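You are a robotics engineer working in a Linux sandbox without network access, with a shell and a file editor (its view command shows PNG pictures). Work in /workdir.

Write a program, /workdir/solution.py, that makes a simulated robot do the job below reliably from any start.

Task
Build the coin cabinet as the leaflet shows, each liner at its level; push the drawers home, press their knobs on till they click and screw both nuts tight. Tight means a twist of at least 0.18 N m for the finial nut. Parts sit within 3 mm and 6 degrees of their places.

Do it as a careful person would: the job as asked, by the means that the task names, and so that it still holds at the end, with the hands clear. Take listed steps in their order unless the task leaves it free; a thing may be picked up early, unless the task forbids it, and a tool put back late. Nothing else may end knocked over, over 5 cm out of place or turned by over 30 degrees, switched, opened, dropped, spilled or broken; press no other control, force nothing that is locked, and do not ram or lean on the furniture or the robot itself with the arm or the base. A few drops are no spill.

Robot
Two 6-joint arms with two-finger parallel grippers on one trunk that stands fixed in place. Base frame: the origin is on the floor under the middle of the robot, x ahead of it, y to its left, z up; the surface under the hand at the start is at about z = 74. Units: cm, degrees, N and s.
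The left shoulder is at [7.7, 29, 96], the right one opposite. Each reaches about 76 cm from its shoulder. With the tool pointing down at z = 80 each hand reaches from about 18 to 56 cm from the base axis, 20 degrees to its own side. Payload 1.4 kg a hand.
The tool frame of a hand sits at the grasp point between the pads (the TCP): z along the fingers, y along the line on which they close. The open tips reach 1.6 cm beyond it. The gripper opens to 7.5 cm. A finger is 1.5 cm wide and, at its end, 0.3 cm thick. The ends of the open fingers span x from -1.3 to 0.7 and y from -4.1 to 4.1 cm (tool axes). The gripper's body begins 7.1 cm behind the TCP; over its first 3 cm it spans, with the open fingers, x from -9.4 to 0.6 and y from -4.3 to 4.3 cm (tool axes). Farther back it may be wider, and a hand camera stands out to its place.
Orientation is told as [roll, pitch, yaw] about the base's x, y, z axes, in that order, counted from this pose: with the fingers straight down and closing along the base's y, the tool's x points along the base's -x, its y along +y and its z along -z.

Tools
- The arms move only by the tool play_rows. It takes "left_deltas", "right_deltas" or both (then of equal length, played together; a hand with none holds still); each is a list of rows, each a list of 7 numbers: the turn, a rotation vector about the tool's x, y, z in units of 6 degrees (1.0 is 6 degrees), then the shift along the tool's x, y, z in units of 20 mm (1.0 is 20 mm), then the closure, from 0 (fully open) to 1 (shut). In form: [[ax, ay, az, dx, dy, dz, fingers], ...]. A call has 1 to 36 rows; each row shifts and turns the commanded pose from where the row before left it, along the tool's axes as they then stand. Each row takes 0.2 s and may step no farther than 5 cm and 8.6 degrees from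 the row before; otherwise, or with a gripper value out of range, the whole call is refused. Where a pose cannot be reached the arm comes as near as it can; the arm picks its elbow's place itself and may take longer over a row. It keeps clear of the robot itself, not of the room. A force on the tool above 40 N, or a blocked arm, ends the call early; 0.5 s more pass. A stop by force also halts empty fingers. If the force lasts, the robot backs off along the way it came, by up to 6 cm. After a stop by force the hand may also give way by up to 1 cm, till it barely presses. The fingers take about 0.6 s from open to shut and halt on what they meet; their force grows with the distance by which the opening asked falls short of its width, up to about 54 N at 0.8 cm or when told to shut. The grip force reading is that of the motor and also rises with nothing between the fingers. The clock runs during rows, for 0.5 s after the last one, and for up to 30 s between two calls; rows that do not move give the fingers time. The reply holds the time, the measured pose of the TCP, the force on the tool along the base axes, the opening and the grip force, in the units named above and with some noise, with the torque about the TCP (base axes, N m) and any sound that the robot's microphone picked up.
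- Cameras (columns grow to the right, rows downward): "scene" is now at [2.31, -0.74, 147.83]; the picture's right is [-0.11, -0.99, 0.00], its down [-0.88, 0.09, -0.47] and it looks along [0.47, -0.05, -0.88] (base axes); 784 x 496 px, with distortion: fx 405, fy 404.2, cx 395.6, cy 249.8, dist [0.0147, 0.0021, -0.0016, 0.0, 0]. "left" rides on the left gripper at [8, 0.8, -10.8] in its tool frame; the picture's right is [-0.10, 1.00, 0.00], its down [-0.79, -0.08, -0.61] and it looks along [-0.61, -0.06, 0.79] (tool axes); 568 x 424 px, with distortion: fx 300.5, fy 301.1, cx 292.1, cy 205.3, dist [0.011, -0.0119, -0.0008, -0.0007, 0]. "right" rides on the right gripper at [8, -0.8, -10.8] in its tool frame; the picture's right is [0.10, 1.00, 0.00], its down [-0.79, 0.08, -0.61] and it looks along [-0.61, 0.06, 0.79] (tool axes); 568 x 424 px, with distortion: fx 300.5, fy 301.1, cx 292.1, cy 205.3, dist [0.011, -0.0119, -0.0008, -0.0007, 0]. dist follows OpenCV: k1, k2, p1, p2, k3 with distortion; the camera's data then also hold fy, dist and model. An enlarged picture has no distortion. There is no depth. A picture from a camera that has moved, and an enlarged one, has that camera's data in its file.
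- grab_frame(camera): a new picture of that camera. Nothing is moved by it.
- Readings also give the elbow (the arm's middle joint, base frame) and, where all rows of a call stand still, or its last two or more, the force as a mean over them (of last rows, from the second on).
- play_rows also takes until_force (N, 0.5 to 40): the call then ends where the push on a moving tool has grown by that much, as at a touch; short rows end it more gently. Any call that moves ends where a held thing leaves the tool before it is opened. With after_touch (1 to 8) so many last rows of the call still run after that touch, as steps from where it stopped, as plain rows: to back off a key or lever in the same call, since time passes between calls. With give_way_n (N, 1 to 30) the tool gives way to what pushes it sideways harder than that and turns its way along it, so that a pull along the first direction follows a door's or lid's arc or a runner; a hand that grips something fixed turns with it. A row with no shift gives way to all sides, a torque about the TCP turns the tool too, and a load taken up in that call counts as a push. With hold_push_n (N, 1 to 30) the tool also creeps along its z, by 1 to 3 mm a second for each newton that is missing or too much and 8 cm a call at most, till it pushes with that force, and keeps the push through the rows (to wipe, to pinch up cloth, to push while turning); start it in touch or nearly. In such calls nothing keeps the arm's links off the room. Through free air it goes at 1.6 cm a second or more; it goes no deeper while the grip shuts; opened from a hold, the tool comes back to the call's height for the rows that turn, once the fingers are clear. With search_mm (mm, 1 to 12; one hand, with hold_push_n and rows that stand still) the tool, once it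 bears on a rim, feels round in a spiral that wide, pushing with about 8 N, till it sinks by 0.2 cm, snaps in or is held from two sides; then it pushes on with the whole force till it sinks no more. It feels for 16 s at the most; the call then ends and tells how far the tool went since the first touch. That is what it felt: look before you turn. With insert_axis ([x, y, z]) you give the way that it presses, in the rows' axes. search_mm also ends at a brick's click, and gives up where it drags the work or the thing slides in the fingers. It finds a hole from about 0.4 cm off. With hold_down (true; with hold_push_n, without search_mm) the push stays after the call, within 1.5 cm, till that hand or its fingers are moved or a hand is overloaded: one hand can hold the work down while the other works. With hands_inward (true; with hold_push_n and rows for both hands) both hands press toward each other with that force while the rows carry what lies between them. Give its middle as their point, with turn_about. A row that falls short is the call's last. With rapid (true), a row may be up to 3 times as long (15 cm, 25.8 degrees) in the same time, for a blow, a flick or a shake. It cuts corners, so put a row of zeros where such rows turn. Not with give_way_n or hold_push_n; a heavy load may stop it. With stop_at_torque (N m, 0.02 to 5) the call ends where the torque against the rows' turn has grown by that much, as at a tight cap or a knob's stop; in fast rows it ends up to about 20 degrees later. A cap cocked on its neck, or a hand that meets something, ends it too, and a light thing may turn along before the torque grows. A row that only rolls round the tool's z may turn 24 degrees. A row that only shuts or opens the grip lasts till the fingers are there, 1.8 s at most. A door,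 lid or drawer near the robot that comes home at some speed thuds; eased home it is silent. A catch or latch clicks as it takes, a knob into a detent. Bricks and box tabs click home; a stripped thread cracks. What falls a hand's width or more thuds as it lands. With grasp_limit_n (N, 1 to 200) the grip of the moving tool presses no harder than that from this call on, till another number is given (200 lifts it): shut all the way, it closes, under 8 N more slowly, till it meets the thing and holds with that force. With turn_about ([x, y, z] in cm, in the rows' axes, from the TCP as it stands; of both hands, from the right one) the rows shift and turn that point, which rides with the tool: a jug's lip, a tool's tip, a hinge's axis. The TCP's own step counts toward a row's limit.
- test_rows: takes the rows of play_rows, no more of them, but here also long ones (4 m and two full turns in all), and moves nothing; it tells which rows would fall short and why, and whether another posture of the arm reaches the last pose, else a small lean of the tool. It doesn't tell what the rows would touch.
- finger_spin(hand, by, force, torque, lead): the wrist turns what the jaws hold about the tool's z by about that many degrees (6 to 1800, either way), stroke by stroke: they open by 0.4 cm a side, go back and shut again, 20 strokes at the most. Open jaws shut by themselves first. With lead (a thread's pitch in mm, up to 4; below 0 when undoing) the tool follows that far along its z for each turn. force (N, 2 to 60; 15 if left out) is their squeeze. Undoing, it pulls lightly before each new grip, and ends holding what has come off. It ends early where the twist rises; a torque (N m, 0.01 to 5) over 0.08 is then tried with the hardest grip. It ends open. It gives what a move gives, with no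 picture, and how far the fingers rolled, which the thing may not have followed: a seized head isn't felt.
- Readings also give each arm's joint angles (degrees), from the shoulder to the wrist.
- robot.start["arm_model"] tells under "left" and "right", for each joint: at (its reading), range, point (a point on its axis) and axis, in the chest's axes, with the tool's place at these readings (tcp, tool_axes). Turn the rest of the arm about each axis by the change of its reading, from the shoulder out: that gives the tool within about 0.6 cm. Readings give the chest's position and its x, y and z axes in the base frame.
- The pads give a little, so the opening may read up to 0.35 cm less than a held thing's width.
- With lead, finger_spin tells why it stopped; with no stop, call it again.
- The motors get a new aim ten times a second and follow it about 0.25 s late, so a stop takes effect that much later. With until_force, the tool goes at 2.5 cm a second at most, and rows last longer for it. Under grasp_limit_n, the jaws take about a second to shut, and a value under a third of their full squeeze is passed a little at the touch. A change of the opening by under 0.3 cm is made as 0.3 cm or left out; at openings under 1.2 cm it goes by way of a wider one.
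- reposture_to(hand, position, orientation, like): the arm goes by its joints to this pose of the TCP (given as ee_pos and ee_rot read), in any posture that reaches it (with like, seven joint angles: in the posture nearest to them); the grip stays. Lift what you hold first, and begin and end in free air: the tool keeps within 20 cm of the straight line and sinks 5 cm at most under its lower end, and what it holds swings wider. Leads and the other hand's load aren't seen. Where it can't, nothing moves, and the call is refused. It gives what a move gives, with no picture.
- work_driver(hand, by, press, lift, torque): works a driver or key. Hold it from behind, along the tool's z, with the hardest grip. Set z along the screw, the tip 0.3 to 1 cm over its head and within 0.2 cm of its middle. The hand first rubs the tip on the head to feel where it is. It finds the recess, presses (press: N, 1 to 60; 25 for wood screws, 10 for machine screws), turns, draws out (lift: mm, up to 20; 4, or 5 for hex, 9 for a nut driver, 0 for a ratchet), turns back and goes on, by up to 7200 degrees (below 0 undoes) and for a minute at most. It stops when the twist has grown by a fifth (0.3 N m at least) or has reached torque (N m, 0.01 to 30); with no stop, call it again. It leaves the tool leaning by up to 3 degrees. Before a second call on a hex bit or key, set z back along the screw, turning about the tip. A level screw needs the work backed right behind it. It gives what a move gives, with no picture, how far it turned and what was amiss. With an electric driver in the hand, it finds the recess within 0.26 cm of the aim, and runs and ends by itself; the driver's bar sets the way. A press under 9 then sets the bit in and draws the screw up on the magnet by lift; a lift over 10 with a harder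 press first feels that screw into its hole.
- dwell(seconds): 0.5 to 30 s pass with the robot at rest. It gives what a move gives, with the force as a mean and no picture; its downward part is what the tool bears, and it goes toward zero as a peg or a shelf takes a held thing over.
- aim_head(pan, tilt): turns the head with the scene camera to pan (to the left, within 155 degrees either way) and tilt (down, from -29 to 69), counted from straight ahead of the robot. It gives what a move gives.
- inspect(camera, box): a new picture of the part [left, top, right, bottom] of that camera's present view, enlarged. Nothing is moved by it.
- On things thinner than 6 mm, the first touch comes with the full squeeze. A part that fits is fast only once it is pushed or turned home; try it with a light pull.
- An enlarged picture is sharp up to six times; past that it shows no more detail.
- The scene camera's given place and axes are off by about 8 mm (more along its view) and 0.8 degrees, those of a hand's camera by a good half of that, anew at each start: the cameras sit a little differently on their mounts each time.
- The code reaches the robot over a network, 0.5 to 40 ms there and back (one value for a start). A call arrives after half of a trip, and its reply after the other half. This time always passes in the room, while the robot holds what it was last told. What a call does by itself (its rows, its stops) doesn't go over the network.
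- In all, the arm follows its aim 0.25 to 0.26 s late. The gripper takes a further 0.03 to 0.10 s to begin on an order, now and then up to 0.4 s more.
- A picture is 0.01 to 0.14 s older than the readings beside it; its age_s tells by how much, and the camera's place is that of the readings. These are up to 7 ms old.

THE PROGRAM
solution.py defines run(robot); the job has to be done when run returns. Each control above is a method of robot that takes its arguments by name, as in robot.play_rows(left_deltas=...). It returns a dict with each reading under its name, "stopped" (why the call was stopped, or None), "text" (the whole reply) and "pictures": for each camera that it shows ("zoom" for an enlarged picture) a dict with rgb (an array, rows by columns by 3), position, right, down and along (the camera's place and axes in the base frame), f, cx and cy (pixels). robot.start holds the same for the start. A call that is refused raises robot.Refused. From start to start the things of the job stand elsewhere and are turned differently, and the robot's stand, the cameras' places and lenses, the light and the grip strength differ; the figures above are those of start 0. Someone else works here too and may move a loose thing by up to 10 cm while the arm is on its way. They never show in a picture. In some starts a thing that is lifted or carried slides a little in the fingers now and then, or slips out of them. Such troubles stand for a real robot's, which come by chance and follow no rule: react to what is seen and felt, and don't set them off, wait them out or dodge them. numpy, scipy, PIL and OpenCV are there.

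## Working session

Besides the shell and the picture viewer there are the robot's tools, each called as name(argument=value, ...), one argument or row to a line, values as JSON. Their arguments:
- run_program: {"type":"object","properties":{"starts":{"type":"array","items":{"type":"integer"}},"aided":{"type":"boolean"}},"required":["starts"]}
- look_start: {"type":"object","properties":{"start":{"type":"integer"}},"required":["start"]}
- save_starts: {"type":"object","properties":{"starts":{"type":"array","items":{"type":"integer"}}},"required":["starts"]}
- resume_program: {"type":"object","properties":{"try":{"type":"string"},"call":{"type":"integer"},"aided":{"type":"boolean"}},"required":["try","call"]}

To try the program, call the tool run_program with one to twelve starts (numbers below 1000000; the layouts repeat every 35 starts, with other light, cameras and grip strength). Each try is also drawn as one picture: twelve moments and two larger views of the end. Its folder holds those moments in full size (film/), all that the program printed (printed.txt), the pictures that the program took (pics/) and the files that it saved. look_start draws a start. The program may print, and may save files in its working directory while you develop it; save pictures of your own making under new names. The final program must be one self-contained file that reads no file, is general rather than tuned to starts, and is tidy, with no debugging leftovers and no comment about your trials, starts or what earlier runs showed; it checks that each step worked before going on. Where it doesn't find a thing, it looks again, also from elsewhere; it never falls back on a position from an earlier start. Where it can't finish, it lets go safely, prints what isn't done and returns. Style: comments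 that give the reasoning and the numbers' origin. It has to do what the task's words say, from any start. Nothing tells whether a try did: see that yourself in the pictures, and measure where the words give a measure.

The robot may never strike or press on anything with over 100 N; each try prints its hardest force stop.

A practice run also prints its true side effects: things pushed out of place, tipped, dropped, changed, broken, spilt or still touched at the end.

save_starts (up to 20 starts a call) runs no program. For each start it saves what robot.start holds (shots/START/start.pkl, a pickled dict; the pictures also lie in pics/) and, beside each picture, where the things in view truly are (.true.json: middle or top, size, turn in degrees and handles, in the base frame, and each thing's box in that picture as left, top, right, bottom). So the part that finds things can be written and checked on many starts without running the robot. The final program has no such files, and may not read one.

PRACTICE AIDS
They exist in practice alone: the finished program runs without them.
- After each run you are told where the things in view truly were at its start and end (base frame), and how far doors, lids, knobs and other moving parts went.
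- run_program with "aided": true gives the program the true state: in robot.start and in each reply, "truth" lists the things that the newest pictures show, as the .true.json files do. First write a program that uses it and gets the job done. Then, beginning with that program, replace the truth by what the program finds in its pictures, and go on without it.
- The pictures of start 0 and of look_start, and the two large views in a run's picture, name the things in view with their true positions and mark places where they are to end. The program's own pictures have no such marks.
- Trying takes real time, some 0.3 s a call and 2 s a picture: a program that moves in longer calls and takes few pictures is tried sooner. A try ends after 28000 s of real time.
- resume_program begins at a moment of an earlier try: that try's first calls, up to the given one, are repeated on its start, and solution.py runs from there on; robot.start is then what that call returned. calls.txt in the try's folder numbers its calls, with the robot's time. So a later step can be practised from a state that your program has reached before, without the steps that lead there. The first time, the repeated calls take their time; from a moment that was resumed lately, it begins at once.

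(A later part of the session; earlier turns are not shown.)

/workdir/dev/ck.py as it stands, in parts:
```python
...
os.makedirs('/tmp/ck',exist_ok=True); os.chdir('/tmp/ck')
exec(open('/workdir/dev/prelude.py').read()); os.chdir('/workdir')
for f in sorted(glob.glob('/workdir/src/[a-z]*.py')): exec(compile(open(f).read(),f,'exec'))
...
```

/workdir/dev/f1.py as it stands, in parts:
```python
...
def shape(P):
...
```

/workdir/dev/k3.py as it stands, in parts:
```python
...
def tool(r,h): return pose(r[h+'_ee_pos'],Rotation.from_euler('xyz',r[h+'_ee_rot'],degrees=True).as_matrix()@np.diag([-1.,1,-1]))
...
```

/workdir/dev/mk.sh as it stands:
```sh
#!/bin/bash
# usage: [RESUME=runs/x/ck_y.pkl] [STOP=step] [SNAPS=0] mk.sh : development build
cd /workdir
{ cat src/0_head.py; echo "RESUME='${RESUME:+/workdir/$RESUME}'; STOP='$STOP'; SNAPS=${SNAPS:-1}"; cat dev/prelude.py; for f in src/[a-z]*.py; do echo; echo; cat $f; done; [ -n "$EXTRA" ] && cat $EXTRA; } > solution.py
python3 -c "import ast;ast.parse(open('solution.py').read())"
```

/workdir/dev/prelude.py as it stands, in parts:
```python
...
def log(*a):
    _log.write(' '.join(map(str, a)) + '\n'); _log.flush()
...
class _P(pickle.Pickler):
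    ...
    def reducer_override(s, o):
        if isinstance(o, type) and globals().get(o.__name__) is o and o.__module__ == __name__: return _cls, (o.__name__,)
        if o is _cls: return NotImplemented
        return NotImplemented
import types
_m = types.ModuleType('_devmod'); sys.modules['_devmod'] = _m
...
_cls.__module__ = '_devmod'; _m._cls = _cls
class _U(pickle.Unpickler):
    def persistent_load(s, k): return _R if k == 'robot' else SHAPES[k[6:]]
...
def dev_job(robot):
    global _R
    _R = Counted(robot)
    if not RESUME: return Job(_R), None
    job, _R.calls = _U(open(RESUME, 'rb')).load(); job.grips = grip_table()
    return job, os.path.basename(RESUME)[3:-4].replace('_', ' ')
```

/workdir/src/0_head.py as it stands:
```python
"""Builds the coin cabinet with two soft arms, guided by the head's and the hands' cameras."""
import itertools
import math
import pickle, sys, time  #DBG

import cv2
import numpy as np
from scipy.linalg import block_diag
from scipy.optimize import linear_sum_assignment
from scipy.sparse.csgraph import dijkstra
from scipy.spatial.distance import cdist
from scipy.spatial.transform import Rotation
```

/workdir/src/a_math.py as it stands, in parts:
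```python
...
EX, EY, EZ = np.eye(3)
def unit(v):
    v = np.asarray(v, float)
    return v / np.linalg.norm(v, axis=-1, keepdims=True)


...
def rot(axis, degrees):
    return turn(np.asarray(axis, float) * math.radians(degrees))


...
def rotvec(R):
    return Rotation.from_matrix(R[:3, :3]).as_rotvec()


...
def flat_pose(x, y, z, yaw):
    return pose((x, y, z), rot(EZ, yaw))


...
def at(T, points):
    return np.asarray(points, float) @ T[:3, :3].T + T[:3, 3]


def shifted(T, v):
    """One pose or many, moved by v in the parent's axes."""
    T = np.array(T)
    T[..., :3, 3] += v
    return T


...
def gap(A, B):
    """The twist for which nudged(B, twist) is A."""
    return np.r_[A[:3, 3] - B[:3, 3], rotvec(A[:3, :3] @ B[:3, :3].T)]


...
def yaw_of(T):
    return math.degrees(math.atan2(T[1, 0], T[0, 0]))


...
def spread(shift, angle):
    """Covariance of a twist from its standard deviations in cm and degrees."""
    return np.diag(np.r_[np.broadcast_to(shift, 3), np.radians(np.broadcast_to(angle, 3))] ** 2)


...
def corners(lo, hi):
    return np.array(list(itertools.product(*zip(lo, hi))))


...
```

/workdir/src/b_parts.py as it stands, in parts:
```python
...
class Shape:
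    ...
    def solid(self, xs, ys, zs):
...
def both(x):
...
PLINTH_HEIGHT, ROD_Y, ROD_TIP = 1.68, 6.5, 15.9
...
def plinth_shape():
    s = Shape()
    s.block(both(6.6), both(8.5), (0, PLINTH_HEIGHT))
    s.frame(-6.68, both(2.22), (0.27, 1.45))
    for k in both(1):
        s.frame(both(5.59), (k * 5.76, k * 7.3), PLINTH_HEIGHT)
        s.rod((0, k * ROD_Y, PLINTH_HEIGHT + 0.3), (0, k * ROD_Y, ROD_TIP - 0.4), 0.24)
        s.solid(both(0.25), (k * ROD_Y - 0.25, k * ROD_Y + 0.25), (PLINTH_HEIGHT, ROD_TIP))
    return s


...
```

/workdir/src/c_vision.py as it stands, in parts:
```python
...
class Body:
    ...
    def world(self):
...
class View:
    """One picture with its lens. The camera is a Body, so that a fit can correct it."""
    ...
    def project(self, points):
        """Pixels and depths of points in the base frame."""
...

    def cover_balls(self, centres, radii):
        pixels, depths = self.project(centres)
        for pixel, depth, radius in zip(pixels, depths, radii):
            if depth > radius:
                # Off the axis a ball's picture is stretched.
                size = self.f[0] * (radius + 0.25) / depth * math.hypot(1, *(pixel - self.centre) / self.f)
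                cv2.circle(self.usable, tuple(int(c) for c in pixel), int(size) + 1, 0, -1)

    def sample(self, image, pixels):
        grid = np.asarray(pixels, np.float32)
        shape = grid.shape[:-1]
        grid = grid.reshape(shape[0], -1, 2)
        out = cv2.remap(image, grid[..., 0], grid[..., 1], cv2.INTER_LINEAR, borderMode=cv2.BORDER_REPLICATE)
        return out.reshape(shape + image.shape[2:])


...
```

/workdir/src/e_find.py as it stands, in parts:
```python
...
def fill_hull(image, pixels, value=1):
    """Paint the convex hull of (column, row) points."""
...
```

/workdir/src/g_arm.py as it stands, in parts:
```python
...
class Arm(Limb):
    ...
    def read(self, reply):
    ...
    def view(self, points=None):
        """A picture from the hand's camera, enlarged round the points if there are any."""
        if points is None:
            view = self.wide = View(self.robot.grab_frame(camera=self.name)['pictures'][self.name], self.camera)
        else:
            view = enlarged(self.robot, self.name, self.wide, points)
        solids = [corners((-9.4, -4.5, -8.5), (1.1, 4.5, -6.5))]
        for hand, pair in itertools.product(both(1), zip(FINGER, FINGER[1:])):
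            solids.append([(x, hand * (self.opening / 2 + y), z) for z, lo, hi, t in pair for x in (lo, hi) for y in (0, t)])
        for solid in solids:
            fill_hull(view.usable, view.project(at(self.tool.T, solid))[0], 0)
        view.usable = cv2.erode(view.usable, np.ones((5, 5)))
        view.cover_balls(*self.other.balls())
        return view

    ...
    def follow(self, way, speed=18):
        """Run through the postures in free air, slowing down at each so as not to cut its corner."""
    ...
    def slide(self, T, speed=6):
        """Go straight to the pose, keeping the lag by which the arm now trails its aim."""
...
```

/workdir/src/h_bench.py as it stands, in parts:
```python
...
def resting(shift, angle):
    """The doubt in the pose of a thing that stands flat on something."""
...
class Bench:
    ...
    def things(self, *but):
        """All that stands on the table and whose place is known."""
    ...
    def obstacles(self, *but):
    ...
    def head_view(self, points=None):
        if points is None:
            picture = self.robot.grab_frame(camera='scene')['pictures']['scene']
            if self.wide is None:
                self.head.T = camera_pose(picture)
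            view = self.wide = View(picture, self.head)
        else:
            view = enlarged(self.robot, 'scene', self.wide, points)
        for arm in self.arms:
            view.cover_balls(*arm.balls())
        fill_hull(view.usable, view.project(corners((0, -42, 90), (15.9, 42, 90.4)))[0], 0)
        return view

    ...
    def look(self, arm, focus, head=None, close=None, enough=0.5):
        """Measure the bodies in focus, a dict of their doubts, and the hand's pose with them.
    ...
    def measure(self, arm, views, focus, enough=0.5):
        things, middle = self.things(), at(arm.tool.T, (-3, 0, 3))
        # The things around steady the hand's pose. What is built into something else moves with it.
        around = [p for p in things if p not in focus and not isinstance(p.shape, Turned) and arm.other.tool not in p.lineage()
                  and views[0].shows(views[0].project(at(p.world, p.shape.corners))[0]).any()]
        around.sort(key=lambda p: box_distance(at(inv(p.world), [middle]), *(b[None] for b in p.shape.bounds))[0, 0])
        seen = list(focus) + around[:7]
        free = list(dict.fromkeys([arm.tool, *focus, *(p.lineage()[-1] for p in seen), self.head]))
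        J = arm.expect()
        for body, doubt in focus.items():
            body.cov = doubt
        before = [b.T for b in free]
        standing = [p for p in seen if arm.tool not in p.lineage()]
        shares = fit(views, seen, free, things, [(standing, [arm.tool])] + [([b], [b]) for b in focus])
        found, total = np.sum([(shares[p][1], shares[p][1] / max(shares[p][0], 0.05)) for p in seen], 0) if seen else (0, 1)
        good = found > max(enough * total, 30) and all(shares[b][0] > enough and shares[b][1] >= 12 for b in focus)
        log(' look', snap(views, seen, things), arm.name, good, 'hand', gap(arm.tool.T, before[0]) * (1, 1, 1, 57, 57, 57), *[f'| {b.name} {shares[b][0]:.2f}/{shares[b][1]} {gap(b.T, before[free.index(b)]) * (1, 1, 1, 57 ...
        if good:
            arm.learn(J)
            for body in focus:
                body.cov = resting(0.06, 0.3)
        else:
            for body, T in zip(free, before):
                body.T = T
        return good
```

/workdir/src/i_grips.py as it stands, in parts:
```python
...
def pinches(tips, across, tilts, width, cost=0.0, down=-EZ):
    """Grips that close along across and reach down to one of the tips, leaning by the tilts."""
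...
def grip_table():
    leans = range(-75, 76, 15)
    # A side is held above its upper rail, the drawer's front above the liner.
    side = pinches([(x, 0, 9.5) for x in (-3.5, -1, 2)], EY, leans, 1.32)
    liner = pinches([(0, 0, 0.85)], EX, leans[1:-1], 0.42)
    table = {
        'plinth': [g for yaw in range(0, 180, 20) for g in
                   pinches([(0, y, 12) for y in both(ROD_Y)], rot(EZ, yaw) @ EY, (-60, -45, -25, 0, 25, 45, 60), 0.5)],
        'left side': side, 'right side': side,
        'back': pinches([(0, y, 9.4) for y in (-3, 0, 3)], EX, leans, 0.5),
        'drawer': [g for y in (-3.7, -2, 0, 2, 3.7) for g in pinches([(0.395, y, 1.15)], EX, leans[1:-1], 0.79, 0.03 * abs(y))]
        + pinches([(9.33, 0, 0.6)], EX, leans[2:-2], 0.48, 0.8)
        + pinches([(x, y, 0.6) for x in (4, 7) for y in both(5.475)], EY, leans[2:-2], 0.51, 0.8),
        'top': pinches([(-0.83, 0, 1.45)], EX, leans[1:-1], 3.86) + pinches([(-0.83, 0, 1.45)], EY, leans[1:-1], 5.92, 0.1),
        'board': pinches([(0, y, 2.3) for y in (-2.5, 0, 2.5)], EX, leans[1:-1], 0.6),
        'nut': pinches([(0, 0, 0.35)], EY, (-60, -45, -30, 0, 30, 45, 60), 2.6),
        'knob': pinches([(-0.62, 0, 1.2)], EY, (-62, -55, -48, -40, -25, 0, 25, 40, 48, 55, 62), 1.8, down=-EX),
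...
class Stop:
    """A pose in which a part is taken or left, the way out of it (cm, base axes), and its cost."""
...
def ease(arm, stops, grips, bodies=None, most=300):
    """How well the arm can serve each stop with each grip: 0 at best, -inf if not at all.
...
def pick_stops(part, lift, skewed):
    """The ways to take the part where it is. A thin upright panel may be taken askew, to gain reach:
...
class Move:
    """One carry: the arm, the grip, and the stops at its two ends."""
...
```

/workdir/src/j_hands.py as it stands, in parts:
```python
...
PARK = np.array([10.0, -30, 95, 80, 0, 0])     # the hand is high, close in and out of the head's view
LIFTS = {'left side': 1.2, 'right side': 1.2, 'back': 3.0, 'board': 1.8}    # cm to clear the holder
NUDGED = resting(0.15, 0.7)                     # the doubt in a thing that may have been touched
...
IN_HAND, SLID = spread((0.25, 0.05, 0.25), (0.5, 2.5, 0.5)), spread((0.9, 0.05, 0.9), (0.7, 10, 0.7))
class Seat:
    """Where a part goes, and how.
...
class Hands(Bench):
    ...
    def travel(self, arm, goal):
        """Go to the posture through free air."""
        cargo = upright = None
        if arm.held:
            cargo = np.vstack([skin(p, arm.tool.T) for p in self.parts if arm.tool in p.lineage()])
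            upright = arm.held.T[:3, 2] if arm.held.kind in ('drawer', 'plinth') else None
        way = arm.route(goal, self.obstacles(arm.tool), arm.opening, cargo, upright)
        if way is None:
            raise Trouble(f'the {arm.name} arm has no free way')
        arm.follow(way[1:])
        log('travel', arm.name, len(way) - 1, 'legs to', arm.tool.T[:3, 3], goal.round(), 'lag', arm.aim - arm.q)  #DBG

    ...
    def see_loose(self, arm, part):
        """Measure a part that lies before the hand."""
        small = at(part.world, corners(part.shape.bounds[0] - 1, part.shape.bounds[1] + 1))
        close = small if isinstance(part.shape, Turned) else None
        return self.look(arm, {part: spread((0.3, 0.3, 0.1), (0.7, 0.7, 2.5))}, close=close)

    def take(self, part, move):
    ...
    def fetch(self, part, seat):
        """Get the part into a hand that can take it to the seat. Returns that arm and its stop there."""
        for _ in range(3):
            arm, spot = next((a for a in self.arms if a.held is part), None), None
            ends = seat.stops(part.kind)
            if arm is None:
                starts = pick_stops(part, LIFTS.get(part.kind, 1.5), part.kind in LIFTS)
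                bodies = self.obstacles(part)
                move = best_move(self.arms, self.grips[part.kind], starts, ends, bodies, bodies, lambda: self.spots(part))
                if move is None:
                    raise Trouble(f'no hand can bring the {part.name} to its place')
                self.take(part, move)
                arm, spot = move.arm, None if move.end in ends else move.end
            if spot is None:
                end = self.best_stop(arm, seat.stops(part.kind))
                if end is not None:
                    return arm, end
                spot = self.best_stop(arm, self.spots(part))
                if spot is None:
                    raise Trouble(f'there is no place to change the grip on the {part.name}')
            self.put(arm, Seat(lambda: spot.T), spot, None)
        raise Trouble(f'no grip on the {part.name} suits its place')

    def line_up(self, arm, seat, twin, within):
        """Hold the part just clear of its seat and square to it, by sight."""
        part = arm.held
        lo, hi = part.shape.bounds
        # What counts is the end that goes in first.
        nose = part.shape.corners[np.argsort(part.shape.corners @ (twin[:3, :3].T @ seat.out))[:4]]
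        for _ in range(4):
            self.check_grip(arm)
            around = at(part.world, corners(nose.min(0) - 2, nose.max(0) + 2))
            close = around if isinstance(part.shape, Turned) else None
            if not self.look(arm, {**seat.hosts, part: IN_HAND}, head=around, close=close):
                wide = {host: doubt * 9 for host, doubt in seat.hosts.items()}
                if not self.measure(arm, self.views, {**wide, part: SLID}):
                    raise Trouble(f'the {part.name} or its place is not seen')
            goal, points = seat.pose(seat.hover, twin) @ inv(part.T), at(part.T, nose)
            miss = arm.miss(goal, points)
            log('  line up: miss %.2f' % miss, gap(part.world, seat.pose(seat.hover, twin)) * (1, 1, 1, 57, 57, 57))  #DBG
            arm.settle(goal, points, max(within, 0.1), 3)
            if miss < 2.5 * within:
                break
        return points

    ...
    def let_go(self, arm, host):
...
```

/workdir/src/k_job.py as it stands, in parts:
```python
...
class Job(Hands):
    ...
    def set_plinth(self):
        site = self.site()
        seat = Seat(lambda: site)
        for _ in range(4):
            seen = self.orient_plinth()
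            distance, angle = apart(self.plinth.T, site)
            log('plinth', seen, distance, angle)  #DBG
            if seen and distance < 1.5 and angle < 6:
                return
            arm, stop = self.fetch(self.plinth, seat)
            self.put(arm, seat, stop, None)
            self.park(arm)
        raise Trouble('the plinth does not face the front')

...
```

resume_program(
  try="runs/014_start0",
  call=27,
)

```text
start 0: the program ran to its end; ended at 48 s after 14 calls; force stops 0; side effects: cc base is still touched; picture: runs/015_start0/film.png
truly, at the start (base frame, cm): cabinet plinth middle [51.1, -2.7, 82.0], turned -92.0 degrees; cabinet side middle [52.9, 35.8, 80.8], turned 179.0 degrees; cabinet side middle [52.6, 17.8, 80.8], turned 179.0 degrees; cabinet back middle [58.2, 26.8, 80.5], turned -91.0 degrees; coin drawer middle [31.9, 34.6, 75.9], turned -91.0 degrees; dime liner middle [42.1, -19.7, 75.7], turned -90.0 degrees; coin drawer middle [31.7, 19.6, 75.9], turned -91.0 degrees; cent liner middle [28.6, -13.6, 75.7], turned -116.0 degrees; coin drawer middle [44.3, 34.5, 75.9], turned -91.0 degrees; nickel liner middle [42.1, -32.7, 75.7], turned -90.0 degrees; coin drawer middle [44.1, 19.5, 75.9], turned -91.0 degrees; quarter liner middle [31.3, -32.7, 75.7], turned -90.0 degrees; cabinet top middle [54.3, -22.3, 76.8], turned -90.0 degrees; name board middle [58.7, -39.0, 76.8], turned -90.0 degrees; drawer knob middle [30.6, -45.1, 75.7], turned -134.0 degrees; drawer knob middle [34.7, -42.7, 76.1], turned -90.0 degrees
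truly, at the end (base frame, cm): cabinet plinth middle [44.4, -2.7, 82.6], turned -108.0 degrees; cabinet side middle [52.9, 35.8, 80.8], turned 179.0 degrees; cabinet side middle [52.6, 17.8, 80.8], turned 179.0 degrees; cabinet back middle [58.2, 26.8, 80.5], turned -91.0 degrees; coin drawer middle [31.9, 34.6, 75.9], turned -91.0 degrees; dime liner middle [42.1, -19.7, 75.7], turned -90.0 degrees; coin drawer middle [31.7, 19.6, 75.9], turned -91.0 degrees; cent liner middle [28.6, -13.6, 75.7], turned -116.0 degrees; coin drawer middle [44.3, 34.5, 75.9], turned -91.0 degrees; nickel liner middle [42.1, -32.7, 75.7], turned -90.0 degrees; coin drawer middle [44.1, 19.5, 75.9], turned -91.0 degrees; quarter liner middle [31.3, -32.7, 75.7], turned -90.0 degrees; cabinet top middle [54.3, -22.3, 76.8], turned -90.0 degrees; name board middle [58.7, -39.0, 76.8], turned -90.0 degrees; drawer knob middle [34.7, -42.7, 76.1], turned -90.0 degrees; drawer knob middle [35.4, -24.7, 75.7], turned 64.0 degrees
failed at plinth ^^^^^^^^^^^^^^^^^^^^^^^^^^^^^^^^^^^^
  File "solution.py", line 1927, in line_up
    raise Trouble(f'the {part.name} or its place is not seen')
<run_path>.Trouble: the plinth or its place is not seen
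```

```bash
cd /workdir; cat > dev/d.sh <<'E'
#!/bin/bash
# show the debug log of the newest run (or of run $R) without the survey's lines
d=${R:-$(ls -d /workdir/runs/* | sort | tail -1)}; grep -v "spot \|brass \|^  File\|^    [a-z~^]" $d/dbg.txt | cut -c1-${W:-200}
E
chmod +x dev/d.sh; dev/d.sh; ls runs/015_start0/s; python3 -c "
import cv2,numpy as np
a=cv2.imread('runs/015_start0/s/001.jpg');b=cv2.imread('runs/015_start0/s/002.jpg')
cv2.imwrite('v/a.png',cv2.resize(np.hstack([np.pad(a,((0,72),(0,0),(0,0))),b]),None,fx=.8,fy=.8,interpolation=cv2.INTER_AREA))"
```

```text
=== CHECKPOINT plinth call 27 real 12 t None
plinth True 8.30968227339265 1.9089757468184603
TAKE plinth right score -0.1 tcp [-0.12 -6.55 13.7 ] z [ 0.4   0.14 -0.91] x [-0.85 -0.31 -0.42] skew False to [43.   -1.36 74.  ] 0
travel right 1 legs to [48.88 -9.83 92.3 ] [26. 32. 78. 45. -2.  6.] lag [ 0.17 -0.05  0.59 -0.76 -0.26  0.23]
 look #1 c31 right True hand [-0.49  0.12 -0.05  0.26  0.09  0.29] | plinth 0.91/285 [ 0.01 -0.05  0.01  0.3  -0.22  0.11] | 91 93 79 68 100 100
 at grip, miss [-0.02  0.01 -0.06 -0.05 -0.12 -0.  ] opening 2.30
 closed 0.5 [ 0.02 -0.01 -0.04  0.    0.01  0.24]
PUT plinth right [43.   -1.36 74.  ] 0
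travel right 2 legs to [42.63 -8.44 88.99] [32. 24. 96. 35. -4.  9.] lag [ 0.09 -0.06 -0.3  -0.75  0.83  0.55]
 look #2 c41 right False hand [ 0.11  0.03  0.06  0.06 -0.25 -0.15] | plinth 0.22/142 [-0.19 -0.    0.02  0.09  4.15  0.08] |
 look #3 c41 right False hand [ 0.09  0.    0.03 -0.05 -0.22  0.18] | plinth 0.24/147 [-1.47 -0.    0.48 -0.34  0.38 -0.7 ] |
Traceback (most recent call last):
<run_path>.Trouble: the plinth or its place is not seen

001.jpg
002.jpg
003.jpgTraceback (most recent call last):
  File "<string>", line 4, in <module>
    cv2.imwrite('v/a.png',cv2.resize(np.hstack([np.pad(a,((0,72),(0,0),(0,0))),b]),None,fx=.8,fy=.8,interpolation=cv2.INTER_AREA))
                                     ~~~~~~~~~^^^^^^^^^^^^^^^^^^^^^^^^^^^^^^^^^^^^
    return _nx.concatenate(arrs, 1, dtype=dtype, casting=casting)
           ~~~~~~~~~~~~~~~^^^^^^^^^^^^^^^^^^^^^^^^^^^^^^^^^^^^^^^
ValueError: all the input array dimensions except for the concatenation axis must match exactly, but along dimension 0, the array at index 0 has size 496 and the array at index 1 has size 501
```

View /workdir/v/a.png

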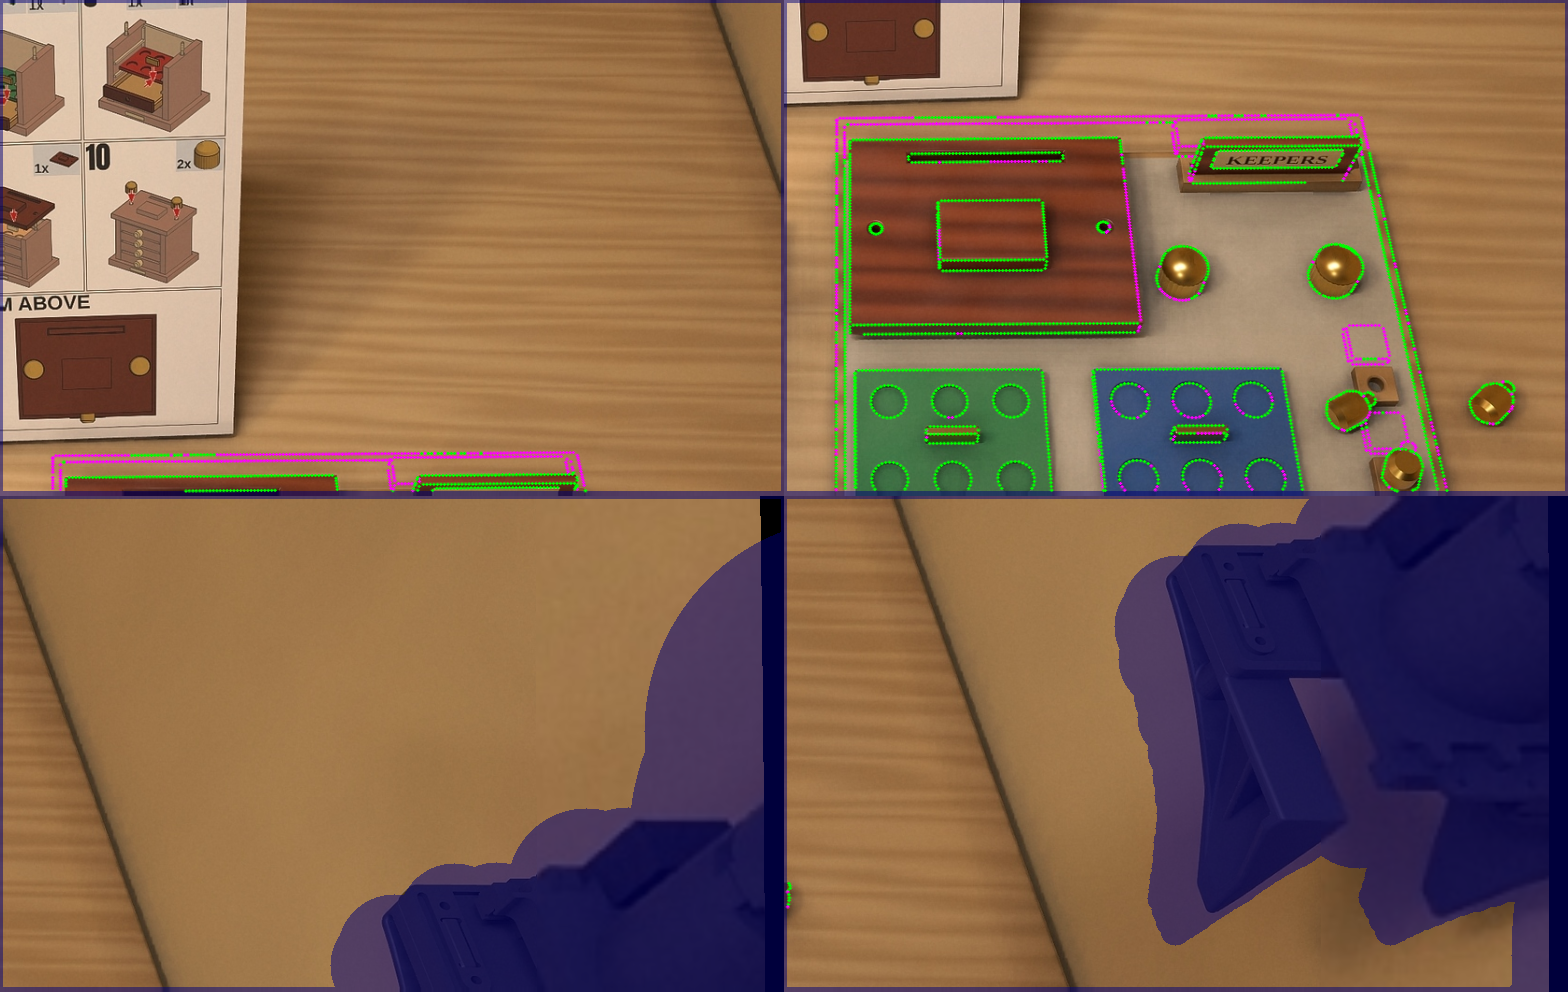

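```bash
cd /workdir; cat > dev/sh.py <<'E'
#!/usr/bin/env python3
# usage: sh.py [-s scale] [-r run] n1 n2 ... : stack look snapshots into v/a.jpg
import sys,glob,cv2,numpy as np
a=sys.argv[1:]; sc=0.7; d=sorted(glob.glob('/workdir/runs/*'))[-1]
while a[0][0]=='-':
    if a[0]=='-s': sc=float(a[1])
    else: d=glob.glob('/workdir/runs/'+a[1])[0]
    a=a[2:]
I=[cv2.imread(f'{d}/s/{int(n):03d}.jpg') for n in a]; rows=[[]]
for i in I:
    if rows[-1] and sum(x.shape[1] for x in rows[-1])+i.shape[1]>1950: rows.append([])
    rows[-1].append(i)
rows=[np.hstack([np.pad(i,((0,max(x.shape[0] for x in r)-i.shape[0]),(0,0),(0,0))) for i in r]) for r in rows]
w=max(r.shape[1] for r in rows)
cv2.imwrite('/workdir/v/a.jpg',cv2.resize(np.vstack([np.pad(r,((0,0),(0,w-r.shape[1]),(0,0))) for r in rows]),None,fx=sc,fy=sc,interpolation=cv2.INTER_AREA),[1,92])
E
chmod +x dev/sh.py; dev/sh.py 1 2
```

```text
(no output)
```

View /workdir/v/a.jpg

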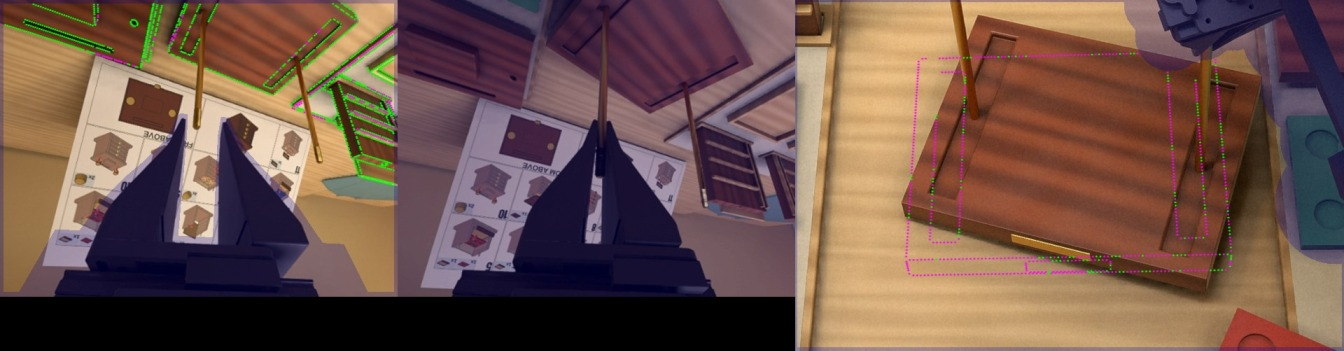

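```bash
cd /workdir; python3 - <<'E'
p='/workdir/src/c_vision.py'; s=open(p).read()
i=s.index("    def cover_balls"); j=s.index("    def sample")
s=s[:i]+'''    def cover(self, points):
        """Leave out the part of the picture that a solid with these corners takes up."""
        fill_hull(self.usable, self.project(points)[0], 0)

    def cover_balls(self, centres, radii):
        sight = unit(centres - self.camera.world[:3, 3])
        u = unit(np.cross(sight, self.camera.world[:3, 1]))
        angles = np.linspace(0, 2 * np.pi, 10, endpoint=False)[:, None, None]
        pixels, depths = self.project(centres + (1.1 * radii + 0.2)[:, None] * (np.cos(angles) * u + np.sin(angles) * np.cross(sight, u)))
        for k in np.flatnonzero(depths.min(0) > 1):
            fill_hull(self.usable, pixels[:, k], 0)

'''+s[j:]
open(p,'w').write(s)
p='/workdir/src/g_arm.py'; s=open(p).read()
s=s.replace("fill_hull(view.usable, view.project(at(self.tool.T, solid))[0], 0)","view.cover(at(self.tool.T, solid))")
open(p,'w').write(s)
p='/workdir/src/h_bench.py'; s=open(p).read()
s=s.replace("fill_hull(view.usable, view.project(corners((0, -42, 90), (15.9, 42, 90.4)))[0], 0)","view.cover(corners((0, -42, 90), (15.9, 42, 90.4)))")
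open(p,'w').write(s)
E
cat > dev/x1.py <<'E'
def run(robot):
    J,_=dev_job(robot); P=J.plinth; arm=J.right
    for yaw,lean,z in ((0,25,12),(90,25,12),(0,0,10),(90,0,10),(90,45,12),(0,45,9)):
        gs=pinches([(0,-6.5,z)],rot(EZ,yaw)@EY,(lean,-lean),0.5)
        for g in gs: g.back=(16.9-z)/max(math.cos(math.radians(lean)),0.01) if lean<10 else 5
        st=[Stop(P.world,5*EZ,twin=np.eye(4))]
        sc=ease(arm,st,gs,J.obstacles(P))[0]
        if not np.isfinite(sc.max()): log('no grip',yaw,lean,z); continue
        J.take(P,Move(arm,gs[sc.argmax()],st[0],st[0],sc.max()))
        T0=P.T.copy()
        for k in range(2):
            J.look(arm,{P:spread(0.8,6)},head=at(P.world,P.shape.corners))
            log('SAG',yaw,lean,z,gap(P.world,arm.tool.T@T0)*(1,1,1,57,57,57),'open',arm.opening)
            if k==0:
                arm.slide(shifted(arm.tool.T,(-2.5,0,0)),6); J.robot.dwell(seconds=5)
        arm.slide(shifted(arm.tool.T,(0,0,-5.2)),4)
        J.look(arm,{P:spread(0.8,6)},head=at(P.world,P.shape.corners))
        log('DOWN',P.world[:3,3],rotvec(P.world)*57)
        J.let_go(arm,None)
        P.T=flat_pose(*P.T[:2,3],74,yaw_of(P.T))
        J.look(arm,{P:resting(0.4,2)},head=at(P.world,P.shape.corners))
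E
EXTRA=dev/x1.py RESUME=runs/014_start0/ck_plinth.pkl dev/mk.sh
```

```text
(no output)
```

resume_program(
  try="runs/014_start0",
  call=27,
)

```text
start 0: the program crashed; ended at 39 s after 3 calls; force stops 0; side effects: none; picture: runs/016_start0/film.png
truly, at the start (base frame, cm): cabinet plinth middle [51.1, -2.7, 82.0], turned -92.0 degrees; cabinet side middle [52.9, 35.8, 80.8], turned 179.0 degrees; cabinet side middle [52.6, 17.8, 80.8], turned 179.0 degrees; cabinet back middle [58.2, 26.8, 80.5], turned -91.0 degrees; coin drawer middle [31.9, 34.6, 75.9], turned -91.0 degrees; dime liner middle [42.1, -19.7, 75.7], turned -90.0 degrees; coin drawer middle [31.7, 19.6, 75.9], turned -91.0 degrees; cent liner middle [28.6, -13.6, 75.7], turned -116.0 degrees; coin drawer middle [44.3, 34.5, 75.9], turned -91.0 degrees; nickel liner middle [42.1, -32.7, 75.7], turned -90.0 degrees; coin drawer middle [44.1, 19.5, 75.9], turned -91.0 degrees; quarter liner middle [31.3, -32.7, 75.7], turned -90.0 degrees; cabinet top middle [54.3, -22.3, 76.8], turned -90.0 degrees; name board middle [58.7, -39.0, 76.8], turned -90.0 degrees; drawer knob middle [30.6, -45.1, 75.7], turned -134.0 degrees; drawer knob middle [34.7, -42.7, 76.1], turned -90.0 degrees
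truly, at the end (base frame, cm): cabinet plinth middle [51.1, -2.7, 82.0], turned -92.0 degrees; cabinet side middle [52.9, 35.8, 80.8], turned 179.0 degrees; cabinet side middle [52.6, 17.8, 80.8], turned 179.0 degrees; cabinet back middle [58.2, 26.8, 80.5], turned -91.0 degrees; coin drawer middle [31.9, 34.6, 75.9], turned -91.0 degrees; dime liner middle [42.1, -19.7, 75.7], turned -90.0 degrees; coin drawer middle [31.7, 19.6, 75.9], turned -91.0 degrees; cent liner middle [28.6, -13.6, 75.7], turned -116.0 degrees; coin drawer middle [44.3, 34.5, 75.9], turned -91.0 degrees; nickel liner middle [42.1, -32.7, 75.7], turned -90.0 degrees; coin drawer middle [44.1, 19.5, 75.9], turned -91.0 degrees; quarter liner middle [31.3, -32.7, 75.7], turned -90.0 degrees; cabinet top middle [54.3, -22.3, 76.8], turned -90.0 degrees; name board middle [58.7, -39.0, 76.8], turned -90.0 degrees; drawer knob middle [35.4, -24.7, 75.7], turned 64.0 degrees; coin cabinet leaflet middle [73.5, 0.2, 87.3], turned -93.0 degrees
Traceback (most recent call last):
  File "solution.py", line 2118, in run
    J.take(P,Move(arm,gs[sc.argmax()],st[0],st[0],sc.max()))
    ~~~~~~^^^^^^^^^^^^^^^^^^^^^^^^^^^^^^^^^^^^^^^^^^^^^^^^^^
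  File "solution.py", line 1839, in take
    raise Trouble(f'the {part.name} is not where it was')
<run_path>.Trouble: the plinth is not where it was
```

```bash
cd /workdir; W=170 dev/d.sh | grep -v "^travel\|at grip"
```

```text
no grip 0 25 12
no grip 90 25 12
no grip 0 0 10
no grip 90 0 10
TAKE plinth right score -0.3 tcp [ 0.   -5.88 13.64] z [-0.   -0.71 -0.71] x [ 0.    0.71 -0.71] skew False to [51.21 -2.66 74.03] 178
 look #1 c30 right False hand [-0.62  0.11 -0.05 -1.11  0.    0.2 ] | plinth 0.00/0 [0. 0. 0. 0. 0. 0.] | 89 70 79 91 74 87 84
```

```bash
cd /workdir; python3 - <<'E'
p='/workdir/src/b_parts.py'; s=open(p).read()
s=s.replace("s.solid(both(0.25), (k * ROD_Y - 0.25, k * ROD_Y + 0.25), (PLINTH_HEIGHT, ROD_TIP))","s.solid(both(0.16), (k * ROD_Y - 0.16, k * ROD_Y + 0.16), (PLINTH_HEIGHT, ROD_TIP))")
open(p,'w').write(s)
p='/workdir/src/j_hands.py'; s=open(p).read()
s=s.replace('''        small = at(part.world, corners(part.shape.bounds[0] - 1, part.shape.bounds[1] + 1))
        close = small if isinstance(part.shape, Turned) else None
        return self.look(arm, {part: spread((0.3, 0.3, 0.1), (0.7, 0.7, 2.5))}, close=close)''','''        around = at(part.world, corners(part.shape.bounds[0] - 1, part.shape.bounds[1] + 1))
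        close = around if isinstance(part.shape, Turned) else None
        return self.look(arm, {part: spread((0.3, 0.3, 0.1), (0.7, 0.7, 2.5))}, around, close)''')
open(p,'w').write(s)
E
sed -i 's/P=J.plinth; arm=J.right/P=J.plinth; arm=J.right; J.orient_plinth()/' dev/x1.py; EXTRA=dev/x1.py RESUME=runs/014_start0/ck_plinth.pkl dev/mk.sh
```

```text
(no output)
```

resume_program(
  try="runs/014_start0",
  call=27,
)

```text
start 0: the program crashed; ended at 134 s after 88 calls; force stops 1, the hardest at 54 N; side effects: cc base is still touched; picture: runs/017_start0/film.png
truly, at the start (base frame, cm): cabinet plinth middle [51.1, -2.7, 82.0], turned -92.0 degrees; cabinet side middle [52.9, 35.8, 80.8], turned 179.0 degrees; cabinet side middle [52.6, 17.8, 80.8], turned 179.0 degrees; cabinet back middle [58.2, 26.8, 80.5], turned -91.0 degrees; coin drawer middle [31.9, 34.6, 75.9], turned -91.0 degrees; dime liner middle [42.1, -19.7, 75.7], turned -90.0 degrees; coin drawer middle [31.7, 19.6, 75.9], turned -91.0 degrees; cent liner middle [28.6, -13.6, 75.7], turned -116.0 degrees; coin drawer middle [44.3, 34.5, 75.9], turned -91.0 degrees; nickel liner middle [42.1, -32.7, 75.7], turned -90.0 degrees; coin drawer middle [44.1, 19.5, 75.9], turned -91.0 degrees; quarter liner middle [31.3, -32.7, 75.7], turned -90.0 degrees; cabinet top middle [54.3, -22.3, 76.8], turned -90.0 degrees; name board middle [58.7, -39.0, 76.8], turned -90.0 degrees; drawer knob middle [30.6, -45.1, 75.7], turned -134.0 degrees; drawer knob middle [34.7, -42.7, 76.1], turned -90.0 degrees
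truly, at the end (base frame, cm): cabinet plinth middle [42.5, -6.6, 82.9], turned -93.0 degrees; cabinet side middle [52.9, 35.8, 80.8], turned 179.0 degrees; cabinet side middle [52.6, 17.8, 80.8], turned 179.0 degrees; cabinet back middle [58.2, 26.8, 80.5], turned -91.0 degrees; coin drawer middle [31.9, 34.6, 75.9], turned -91.0 degrees; dime liner middle [42.1, -19.9, 75.7], turned -90.0 degrees; coin drawer middle [31.7, 19.6, 75.9], turned -91.0 degrees; cent liner middle [28.6, -13.8, 75.7], turned -116.0 degrees; coin drawer middle [44.3, 34.5, 75.9], turned -91.0 degrees; nickel liner middle [42.1, -32.9, 75.7], turned -90.0 degrees; coin drawer middle [44.1, 19.5, 75.9], turned -91.0 degrees; quarter liner middle [31.3, -32.9, 75.7], turned -90.0 degrees; cabinet top middle [53.7, -23.2, 78.7], turned -92.0 degrees; name board middle [58.7, -39.2, 76.8], turned -90.0 degrees; drawer knob middle [35.2, -24.9, 75.7], turned 154.0 degrees; finial nut middle [49.3, -34.3, 75.9], turned -54.0 degrees
Traceback (most recent call last):
  File "solution.py", line 2118, in run
    J.take(P,Move(arm,gs[sc.argmax()],st[0],st[0],sc.max()))
    ~~~~~~^^^^^^^^^^^^^^^^^^^^^^^^^^^^^^^^^^^^^^^^^^^^^^^^^^
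  File "solution.py", line 1844, in take
    arm.slide(hold(0.4))
    ~~~~~~~~~^^^^^^^^^^^
  File "solution.py", line 1236, in slide
    self.play(self.paced(self.reach(line(self.tool.T, T)) + self.aim - self.q, speed))
    ~~~~~~~~~^^^^^^^^^^^^^^^^^^^^^^^^^^^^^^^^^^^^^^^^^^^^^^^^^^^^^^^^^^^^^^^^^^^^^^^^^
  File "solution.py", line 1200, in play
    self.heed(self.robot.play_rows(**{self.name + '_deltas': self.rows(aims[i:i + 36])}, **options))
    ~~~~~~~~~^^^^^^^^^^^^^^^^^^^^^^^^^^^^^^^^^^^^^^^^^^^^^^^^^^^^^^^^^^^^^^^^^^^^^^^^^^^^^^^^^^^^^^^
  File "solution.py", line 1195, in heed
    raise Trouble(f'the {self.name} arm {reply["stopped"]}')
<run_path>.Trouble: the right arm stopped in row 6 (right hand): the force on the tool passed its limit at 54 N (the readings are from after the stop); the commanded pose is now the measured one
```

```bash
cd /workdir; W=170 dev/d.sh | grep -v "^travel\|at grip"
```

```text
TAKE plinth right score -0.0 tcp [-0.13 -6.5  13.7 ] z [ 0.42  0.   -0.91] x [-0.91  0.   -0.42] skew False to [51.21 -2.66 74.03] -2
 look #1 c32 right True hand [-0.46  0.13  0.13  0.6   0.28  0.18] | plinth 0.94/1052 [-0.11 -0.08  0.2   0.48  0.16  0.2 ] | 89 92 97 85 69
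 closed 0.53 [ 0.   -0.07 -0.05 -0.17  0.02  0.23]
 look #2 c41 right True hand [-0.09 -0.12 -0.2  -0.37  0.33  0.02] | plinth 0.86/967 [-0.39 -0.22  0.21  1.86 -0.68  1.24] | 86 83 88 95
SAG 0 25 12 [ 0.44 -0.24 -0.04 -1.28 -0.74 -1.81] open 0.53
 look #3 c45 right True hand [-0.05 -0.07 -0.05 -0.11  0.04 -0.04] | plinth 0.87/972 [-0.06 -0.    0.05  0.   -0.25  0.29] | 91 86 99 85 95
SAG 0 25 12 [ 0.51 -0.24 -0.07 -1.18 -1.02 -2.06] open 0.53
 look #4 c48 right True hand [ 0.21 -0.1   0.14 -0.33 -0.46 -0.33] | plinth 0.89/948 [ 0.52  0.43 -0.36 -4.55 -0.42 -5.35] | 86 85 85 82
DOWN [48.12 -4.72 74.23] [-1.88 -0.21  1.95]
 look #5 c53 right True hand [-0.08  0.14 -0.06  0.44  0.3   0.2 ] | plinth 0.94/1036 [-0.23  0.22  0.12  0.32 -0.16  0.63] | 89 89 92 83 94
TAKE plinth right score -0.1 tcp [-0.   -6.63 13.7 ] z [ 0.    0.42 -0.91] x [0.   0.91 0.42] skew False to [48.04 -4.72 74.12] 2
 look #6 c57 right True hand [ 0.11  0.21  0.05  0.26 -0.51  0.21] | plinth 0.95/1081 [-0.02 -0.01  0.07 -0.06  0.07 -0.05] | 89 93 91 89 73
 closed 0.53 [ 0.04 -0.   -0.01  0.23  0.31 -0.03]
 look #7 c63 right True hand [-0.05  0.18 -0.11 -0.11 -0.06  0.04] | plinth 0.72/850 [-2.1  -0.44 -0.14 -0.21 -9.82 -3.24] | 40 88 85 75 82 59
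SAG 90 25 12 [-0.39 -2.03 -0.6  -9.72 -1.63  3.14] open 0.53
 look #8 c67 right True hand [ 0.05 -0.07 -0.11 -0.3  -0.04 -0.22] | plinth 0.91/1109 [ 0.01 -0.    0.06  1.97  1.51  1.1 ] | 36 96 92 87 69
SAG 90 25 12 [-0.4  -2.   -0.63 -8.22  0.68  2.96] open 0.53
 look #9 c70 right True hand [ 0.1  -0.06 -0.18 -0.24  0.15 -0.2 ] | plinth 0.53/592 [ 2.43  0.61 -1.17 -6.14  5.22  6.56] | 42 94 92 80 62
DOWN [44.62 -5.6  75.58] [-3.95 -0.43 -2.98]
 look #10 c75 right True hand [ 0.06  0.23  0.23  0.71 -0.25  0.03] | plinth 0.64/724 [ 0.64 -0.01  0.18 -0.3  -0.04 -0.39] | 49 97 90 89 76 75
TAKE plinth right score -1.3 tcp [ 0.  -6.5 11.6] z [ 0.  0. -1.] x [-1.  0.  0.] skew False to [45.27 -5.7  74.18] -3
 look #11 c79 right True hand [ 0.07 -0.06  0.04  0.02  0.07 -0.01] | plinth 0.86/1131 [-0.02 -0.17  0.4  -2.32  0.08  0.22] | 66 95 88 68 97 80 86
 look #12 c83 right True hand [ 0.03  0.01 -0.08 -0.03  0.06 -0.03] | plinth 0.91/1249 [-0.02 -0.02  0.04 -0.16  0.03 -0.09] | 70 94 88 66 97 87 79
 closed 0.53 [ 0.   -0.04 -0.03 -0.1  -0.1   0.25]
 look #13 c92 right True hand [ 0.07  0.05 -0.1  -0.22 -0.19  0.1 ] | plinth 0.88/1174 [-0.03 -0.21  0.09  1.19  0.2  -0.25] | 74 92 83 68 97 78 89
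SAG 0 0 10 [ 0.03 -0.22 -0.07 -1.18  0.27  0.2 ] open 0.53
 look #14 c96 right True hand [ 0.01 -0.05 -0.11 -0.2   0.08 -0.06] | plinth 0.89/1152 [-0.   -0.01  0.    0.01  0.02 -0.04] | 73 94 88 56 100 89 87
SAG 0 0 10 [ 0.03 -0.23 -0.07 -1.19  0.29  0.25] open 0.53
 look #15 c99 right True hand [-0.02 -0.08  0.16 -0.01  0.04  0.17] | plinth 0.84/1111 [-0.6   0.16 -0.19 -0.02 -2.99  0.56] | 36 92 69 68 89 87 88
DOWN [43.25 -7.   75.23] [-5.61 -2.95 -2.53]
 look #16 c104 right False hand [ 0.05  0.07 -0.07  0.03 -0.16 -0.09] | plinth 0.48/629 [ 0.04  0.32  0.11 -0.31  0.27  0.74] | 42 92 82 53 77 82 76
TAKE plinth right score -0.2 tcp [ 0.  -6.5 11.6] z [ 0.  0. -1.] x [-0. -1. -0.] skew False to [43.2  -7.34 74.  ] -2
 look #17 c108 right True hand [ 0.08 -0.26  0.05  0.15  0.   -0.05] | plinth 0.54/693 [-0.23  0.3   0.56 -1.77  0.78 -0.03] | 45 95 89 92 92 54 100
 look #18 c112 right True hand [ 0.03  0.07 -0.08 -0.31 -0.15  0.01] | plinth 0.60/792 [ 0.08 -0.03  0.22 -0.89 -1.07  0.37] | 48 92 92 92 90 60 0
      REPLY play_rows stopped in row 6 (right hand): the force on the tool passed its limit at 54 N (the readings are from after the stop); the commanded pose is now the 
```

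```bash
cd /workdir; python3 - <<'E'
p='/workdir/src/i_grips.py'; s=open(p).read()
i=s.index("        'plinth': [g for yaw"); j=s.index("        'left side': side")
s=s[:i]+'''        # Held by one rod, the plinth stays level only if the fingers close in the plane of both.
        'plinth': pinches([(0, y, 11) for y in both(ROD_Y)], EY, (-60, -45, -30, -15, 0, 15, 30, 45, 60), 0.5),
'''+s[j:]
open(p,'w').write(s)
p='/workdir/src/j_hands.py'; s=open(p).read()
s=s.replace("LIFTS = {'left side': 1.2, 'right side': 1.2, 'back': 3.0, 'board': 1.8}    # cm to clear the holder","PANELS = {'left side': 1.2, 'right side': 1.2, 'back': 3.0, 'board': 1.8}    # cm that clear their holders")
s=s.replace("pick_stops(part, LIFTS.get(part.kind, 1.5), part.kind in LIFTS)","pick_stops(part, PANELS.get(part.kind, 2.0), part.kind in PANELS)")
s=s.replace("        arm.follow(way[1:])\n","        # The plinth would swing round the rod by which it hangs if it were carried briskly.\n        arm.follow(way[1:], 4 if arm.held is self.plinth else 12 if arm.held else 18)\n")
s=s.replace('''                if not self.measure(arm, self.views, {**wide, part: SLID}):''','''                if not self.measure(arm, self.views, {**wide, part: spread(1, 6) if part is self.plinth else SLID}):''')
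s=s.replace("{**seat.hosts, part: IN_HAND}","{**seat.hosts, part: spread(0.5, 3) if part is self.plinth else IN_HAND}")
open(p,'w').write(s)
p='/workdir/src/k_job.py'; s=open(p).read()
s=s.replace("seat = Seat(lambda: site)","seat = Seat(lambda: site, air=1.7)")
open(p,'w').write(s)
p='/workdir/dev/prelude.py'; s=open(p).read()
s=s.replace('''        if o is _cls: return NotImplemented
''','''        if isinstance(o, View): return _view, (cv2.imencode('.jpg', o.rgb, [1, 97])[1], cv2.imencode('.png', o.usable)[1]), {k: v for k, v in o.__dict__.items() if k not in ('rgb', 'tone', 'usable')}
''')
s=s.replace("class _U(",'''def _view(rgb, usable):
    v = View.__new__(View); v.rgb = cv2.imdecode(rgb, 1); v.usable = cv2.imdecode(usable, 0)
    v.tone = np.log(cv2.GaussianBlur(v.rgb.astype(np.float32), (0, 0), 0.7) + 25.0); return v
_view.__module__ = '_devmod'; _m._view = _view
def dump(job, *args):
    if SNAPS:
        os.makedirs('s', exist_ok=True); keep = job.grips; job.grips = None
        _P(open('s/%03d.pkl' % (_snaps[0] + 1), 'wb')).dump((job, args)); job.grips = keep
class _U(''')
open(p,'w').write(s)
p='/workdir/src/h_bench.py'; s=open(p).read()
s=s.replace("        things, middle = self.things(), at(arm.tool.T, (-3, 0, 3))\n","        dump(self, arm, views, focus, enough)  #DBG\n        things, middle = self.things(), at(arm.tool.T, (-3, 0, 3))\n")
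open(p,'w').write(s)
E
RESUME=runs/014_start0/ck_plinth.pkl dev/mk.sh
```

```text
(no output)
```

resume_program(
  try="runs/014_start0",
  call=27,
)

```text
start 0: the program ran to its end; ended at 188 s after 124 calls; force stops 0; side effects: cc side0 is still touched; picture: runs/018_start0/film.png
truly, at the start (base frame, cm): cabinet plinth middle [51.1, -2.7, 82.0], turned -92.0 degrees; cabinet side middle [52.9, 35.8, 80.8], turned 179.0 degrees; cabinet side middle [52.6, 17.8, 80.8], turned 179.0 degrees; cabinet back middle [58.2, 26.8, 80.5], turned -91.0 degrees; coin drawer middle [31.9, 34.6, 75.9], turned -91.0 degrees; dime liner middle [42.1, -19.7, 75.7], turned -90.0 degrees; coin drawer middle [31.7, 19.6, 75.9], turned -91.0 degrees; cent liner middle [28.6, -13.6, 75.7], turned -116.0 degrees; coin drawer middle [44.3, 34.5, 75.9], turned -91.0 degrees; nickel liner middle [42.1, -32.7, 75.7], turned -90.0 degrees; coin drawer middle [44.1, 19.5, 75.9], turned -91.0 degrees; quarter liner middle [31.3, -32.7, 75.7], turned -90.0 degrees; cabinet top middle [54.3, -22.3, 76.8], turned -90.0 degrees; name board middle [58.7, -39.0, 76.8], turned -90.0 degrees; drawer knob middle [30.6, -45.1, 75.7], turned -134.0 degrees; drawer knob middle [34.7, -42.7, 76.1], turned -90.0 degrees
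truly, at the end (base frame, cm): cabinet plinth middle [43.2, -1.4, 82.0], turned -90.0 degrees; cabinet side middle [44.0, 3.9, 97.4], turned -89.0 degrees; cabinet side middle [52.6, 17.8, 80.8], turned 179.0 degrees; cabinet back middle [58.2, 26.8, 80.5], turned -91.0 degrees; coin drawer middle [31.9, 34.6, 75.9], turned -91.0 degrees; dime liner middle [42.1, -19.7, 75.7], turned -90.0 degrees; coin drawer middle [31.7, 19.6, 75.9], turned -91.0 degrees; cent liner middle [28.6, -13.6, 75.7], turned -116.0 degrees; coin drawer middle [44.3, 34.5, 75.9], turned -91.0 degrees; nickel liner middle [42.1, -32.7, 75.7], turned -90.0 degrees; coin drawer middle [44.1, 19.5, 75.9], turned -91.0 degrees; quarter liner middle [31.3, -32.7, 75.7], turned -90.0 degrees; cabinet top middle [54.3, -22.3, 76.8], turned -90.0 degrees; name board middle [58.7, -39.0, 76.8], turned -90.0 degrees; drawer knob middle [30.6, -45.1, 75.7], turned -134.0 degrees; drawer knob middle [34.7, -42.7, 76.1], turned -90.0 degrees
failed at left side rm, seat, stop, host)
    ~~~~~~~~^^^^^^^^^^^^^^^^^^^^^^^
  File "solution.py", line 2024, in put
    raise Trouble(f'the {part.name} does not go in')
<run_path>.Trouble: the left side does not go in
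```

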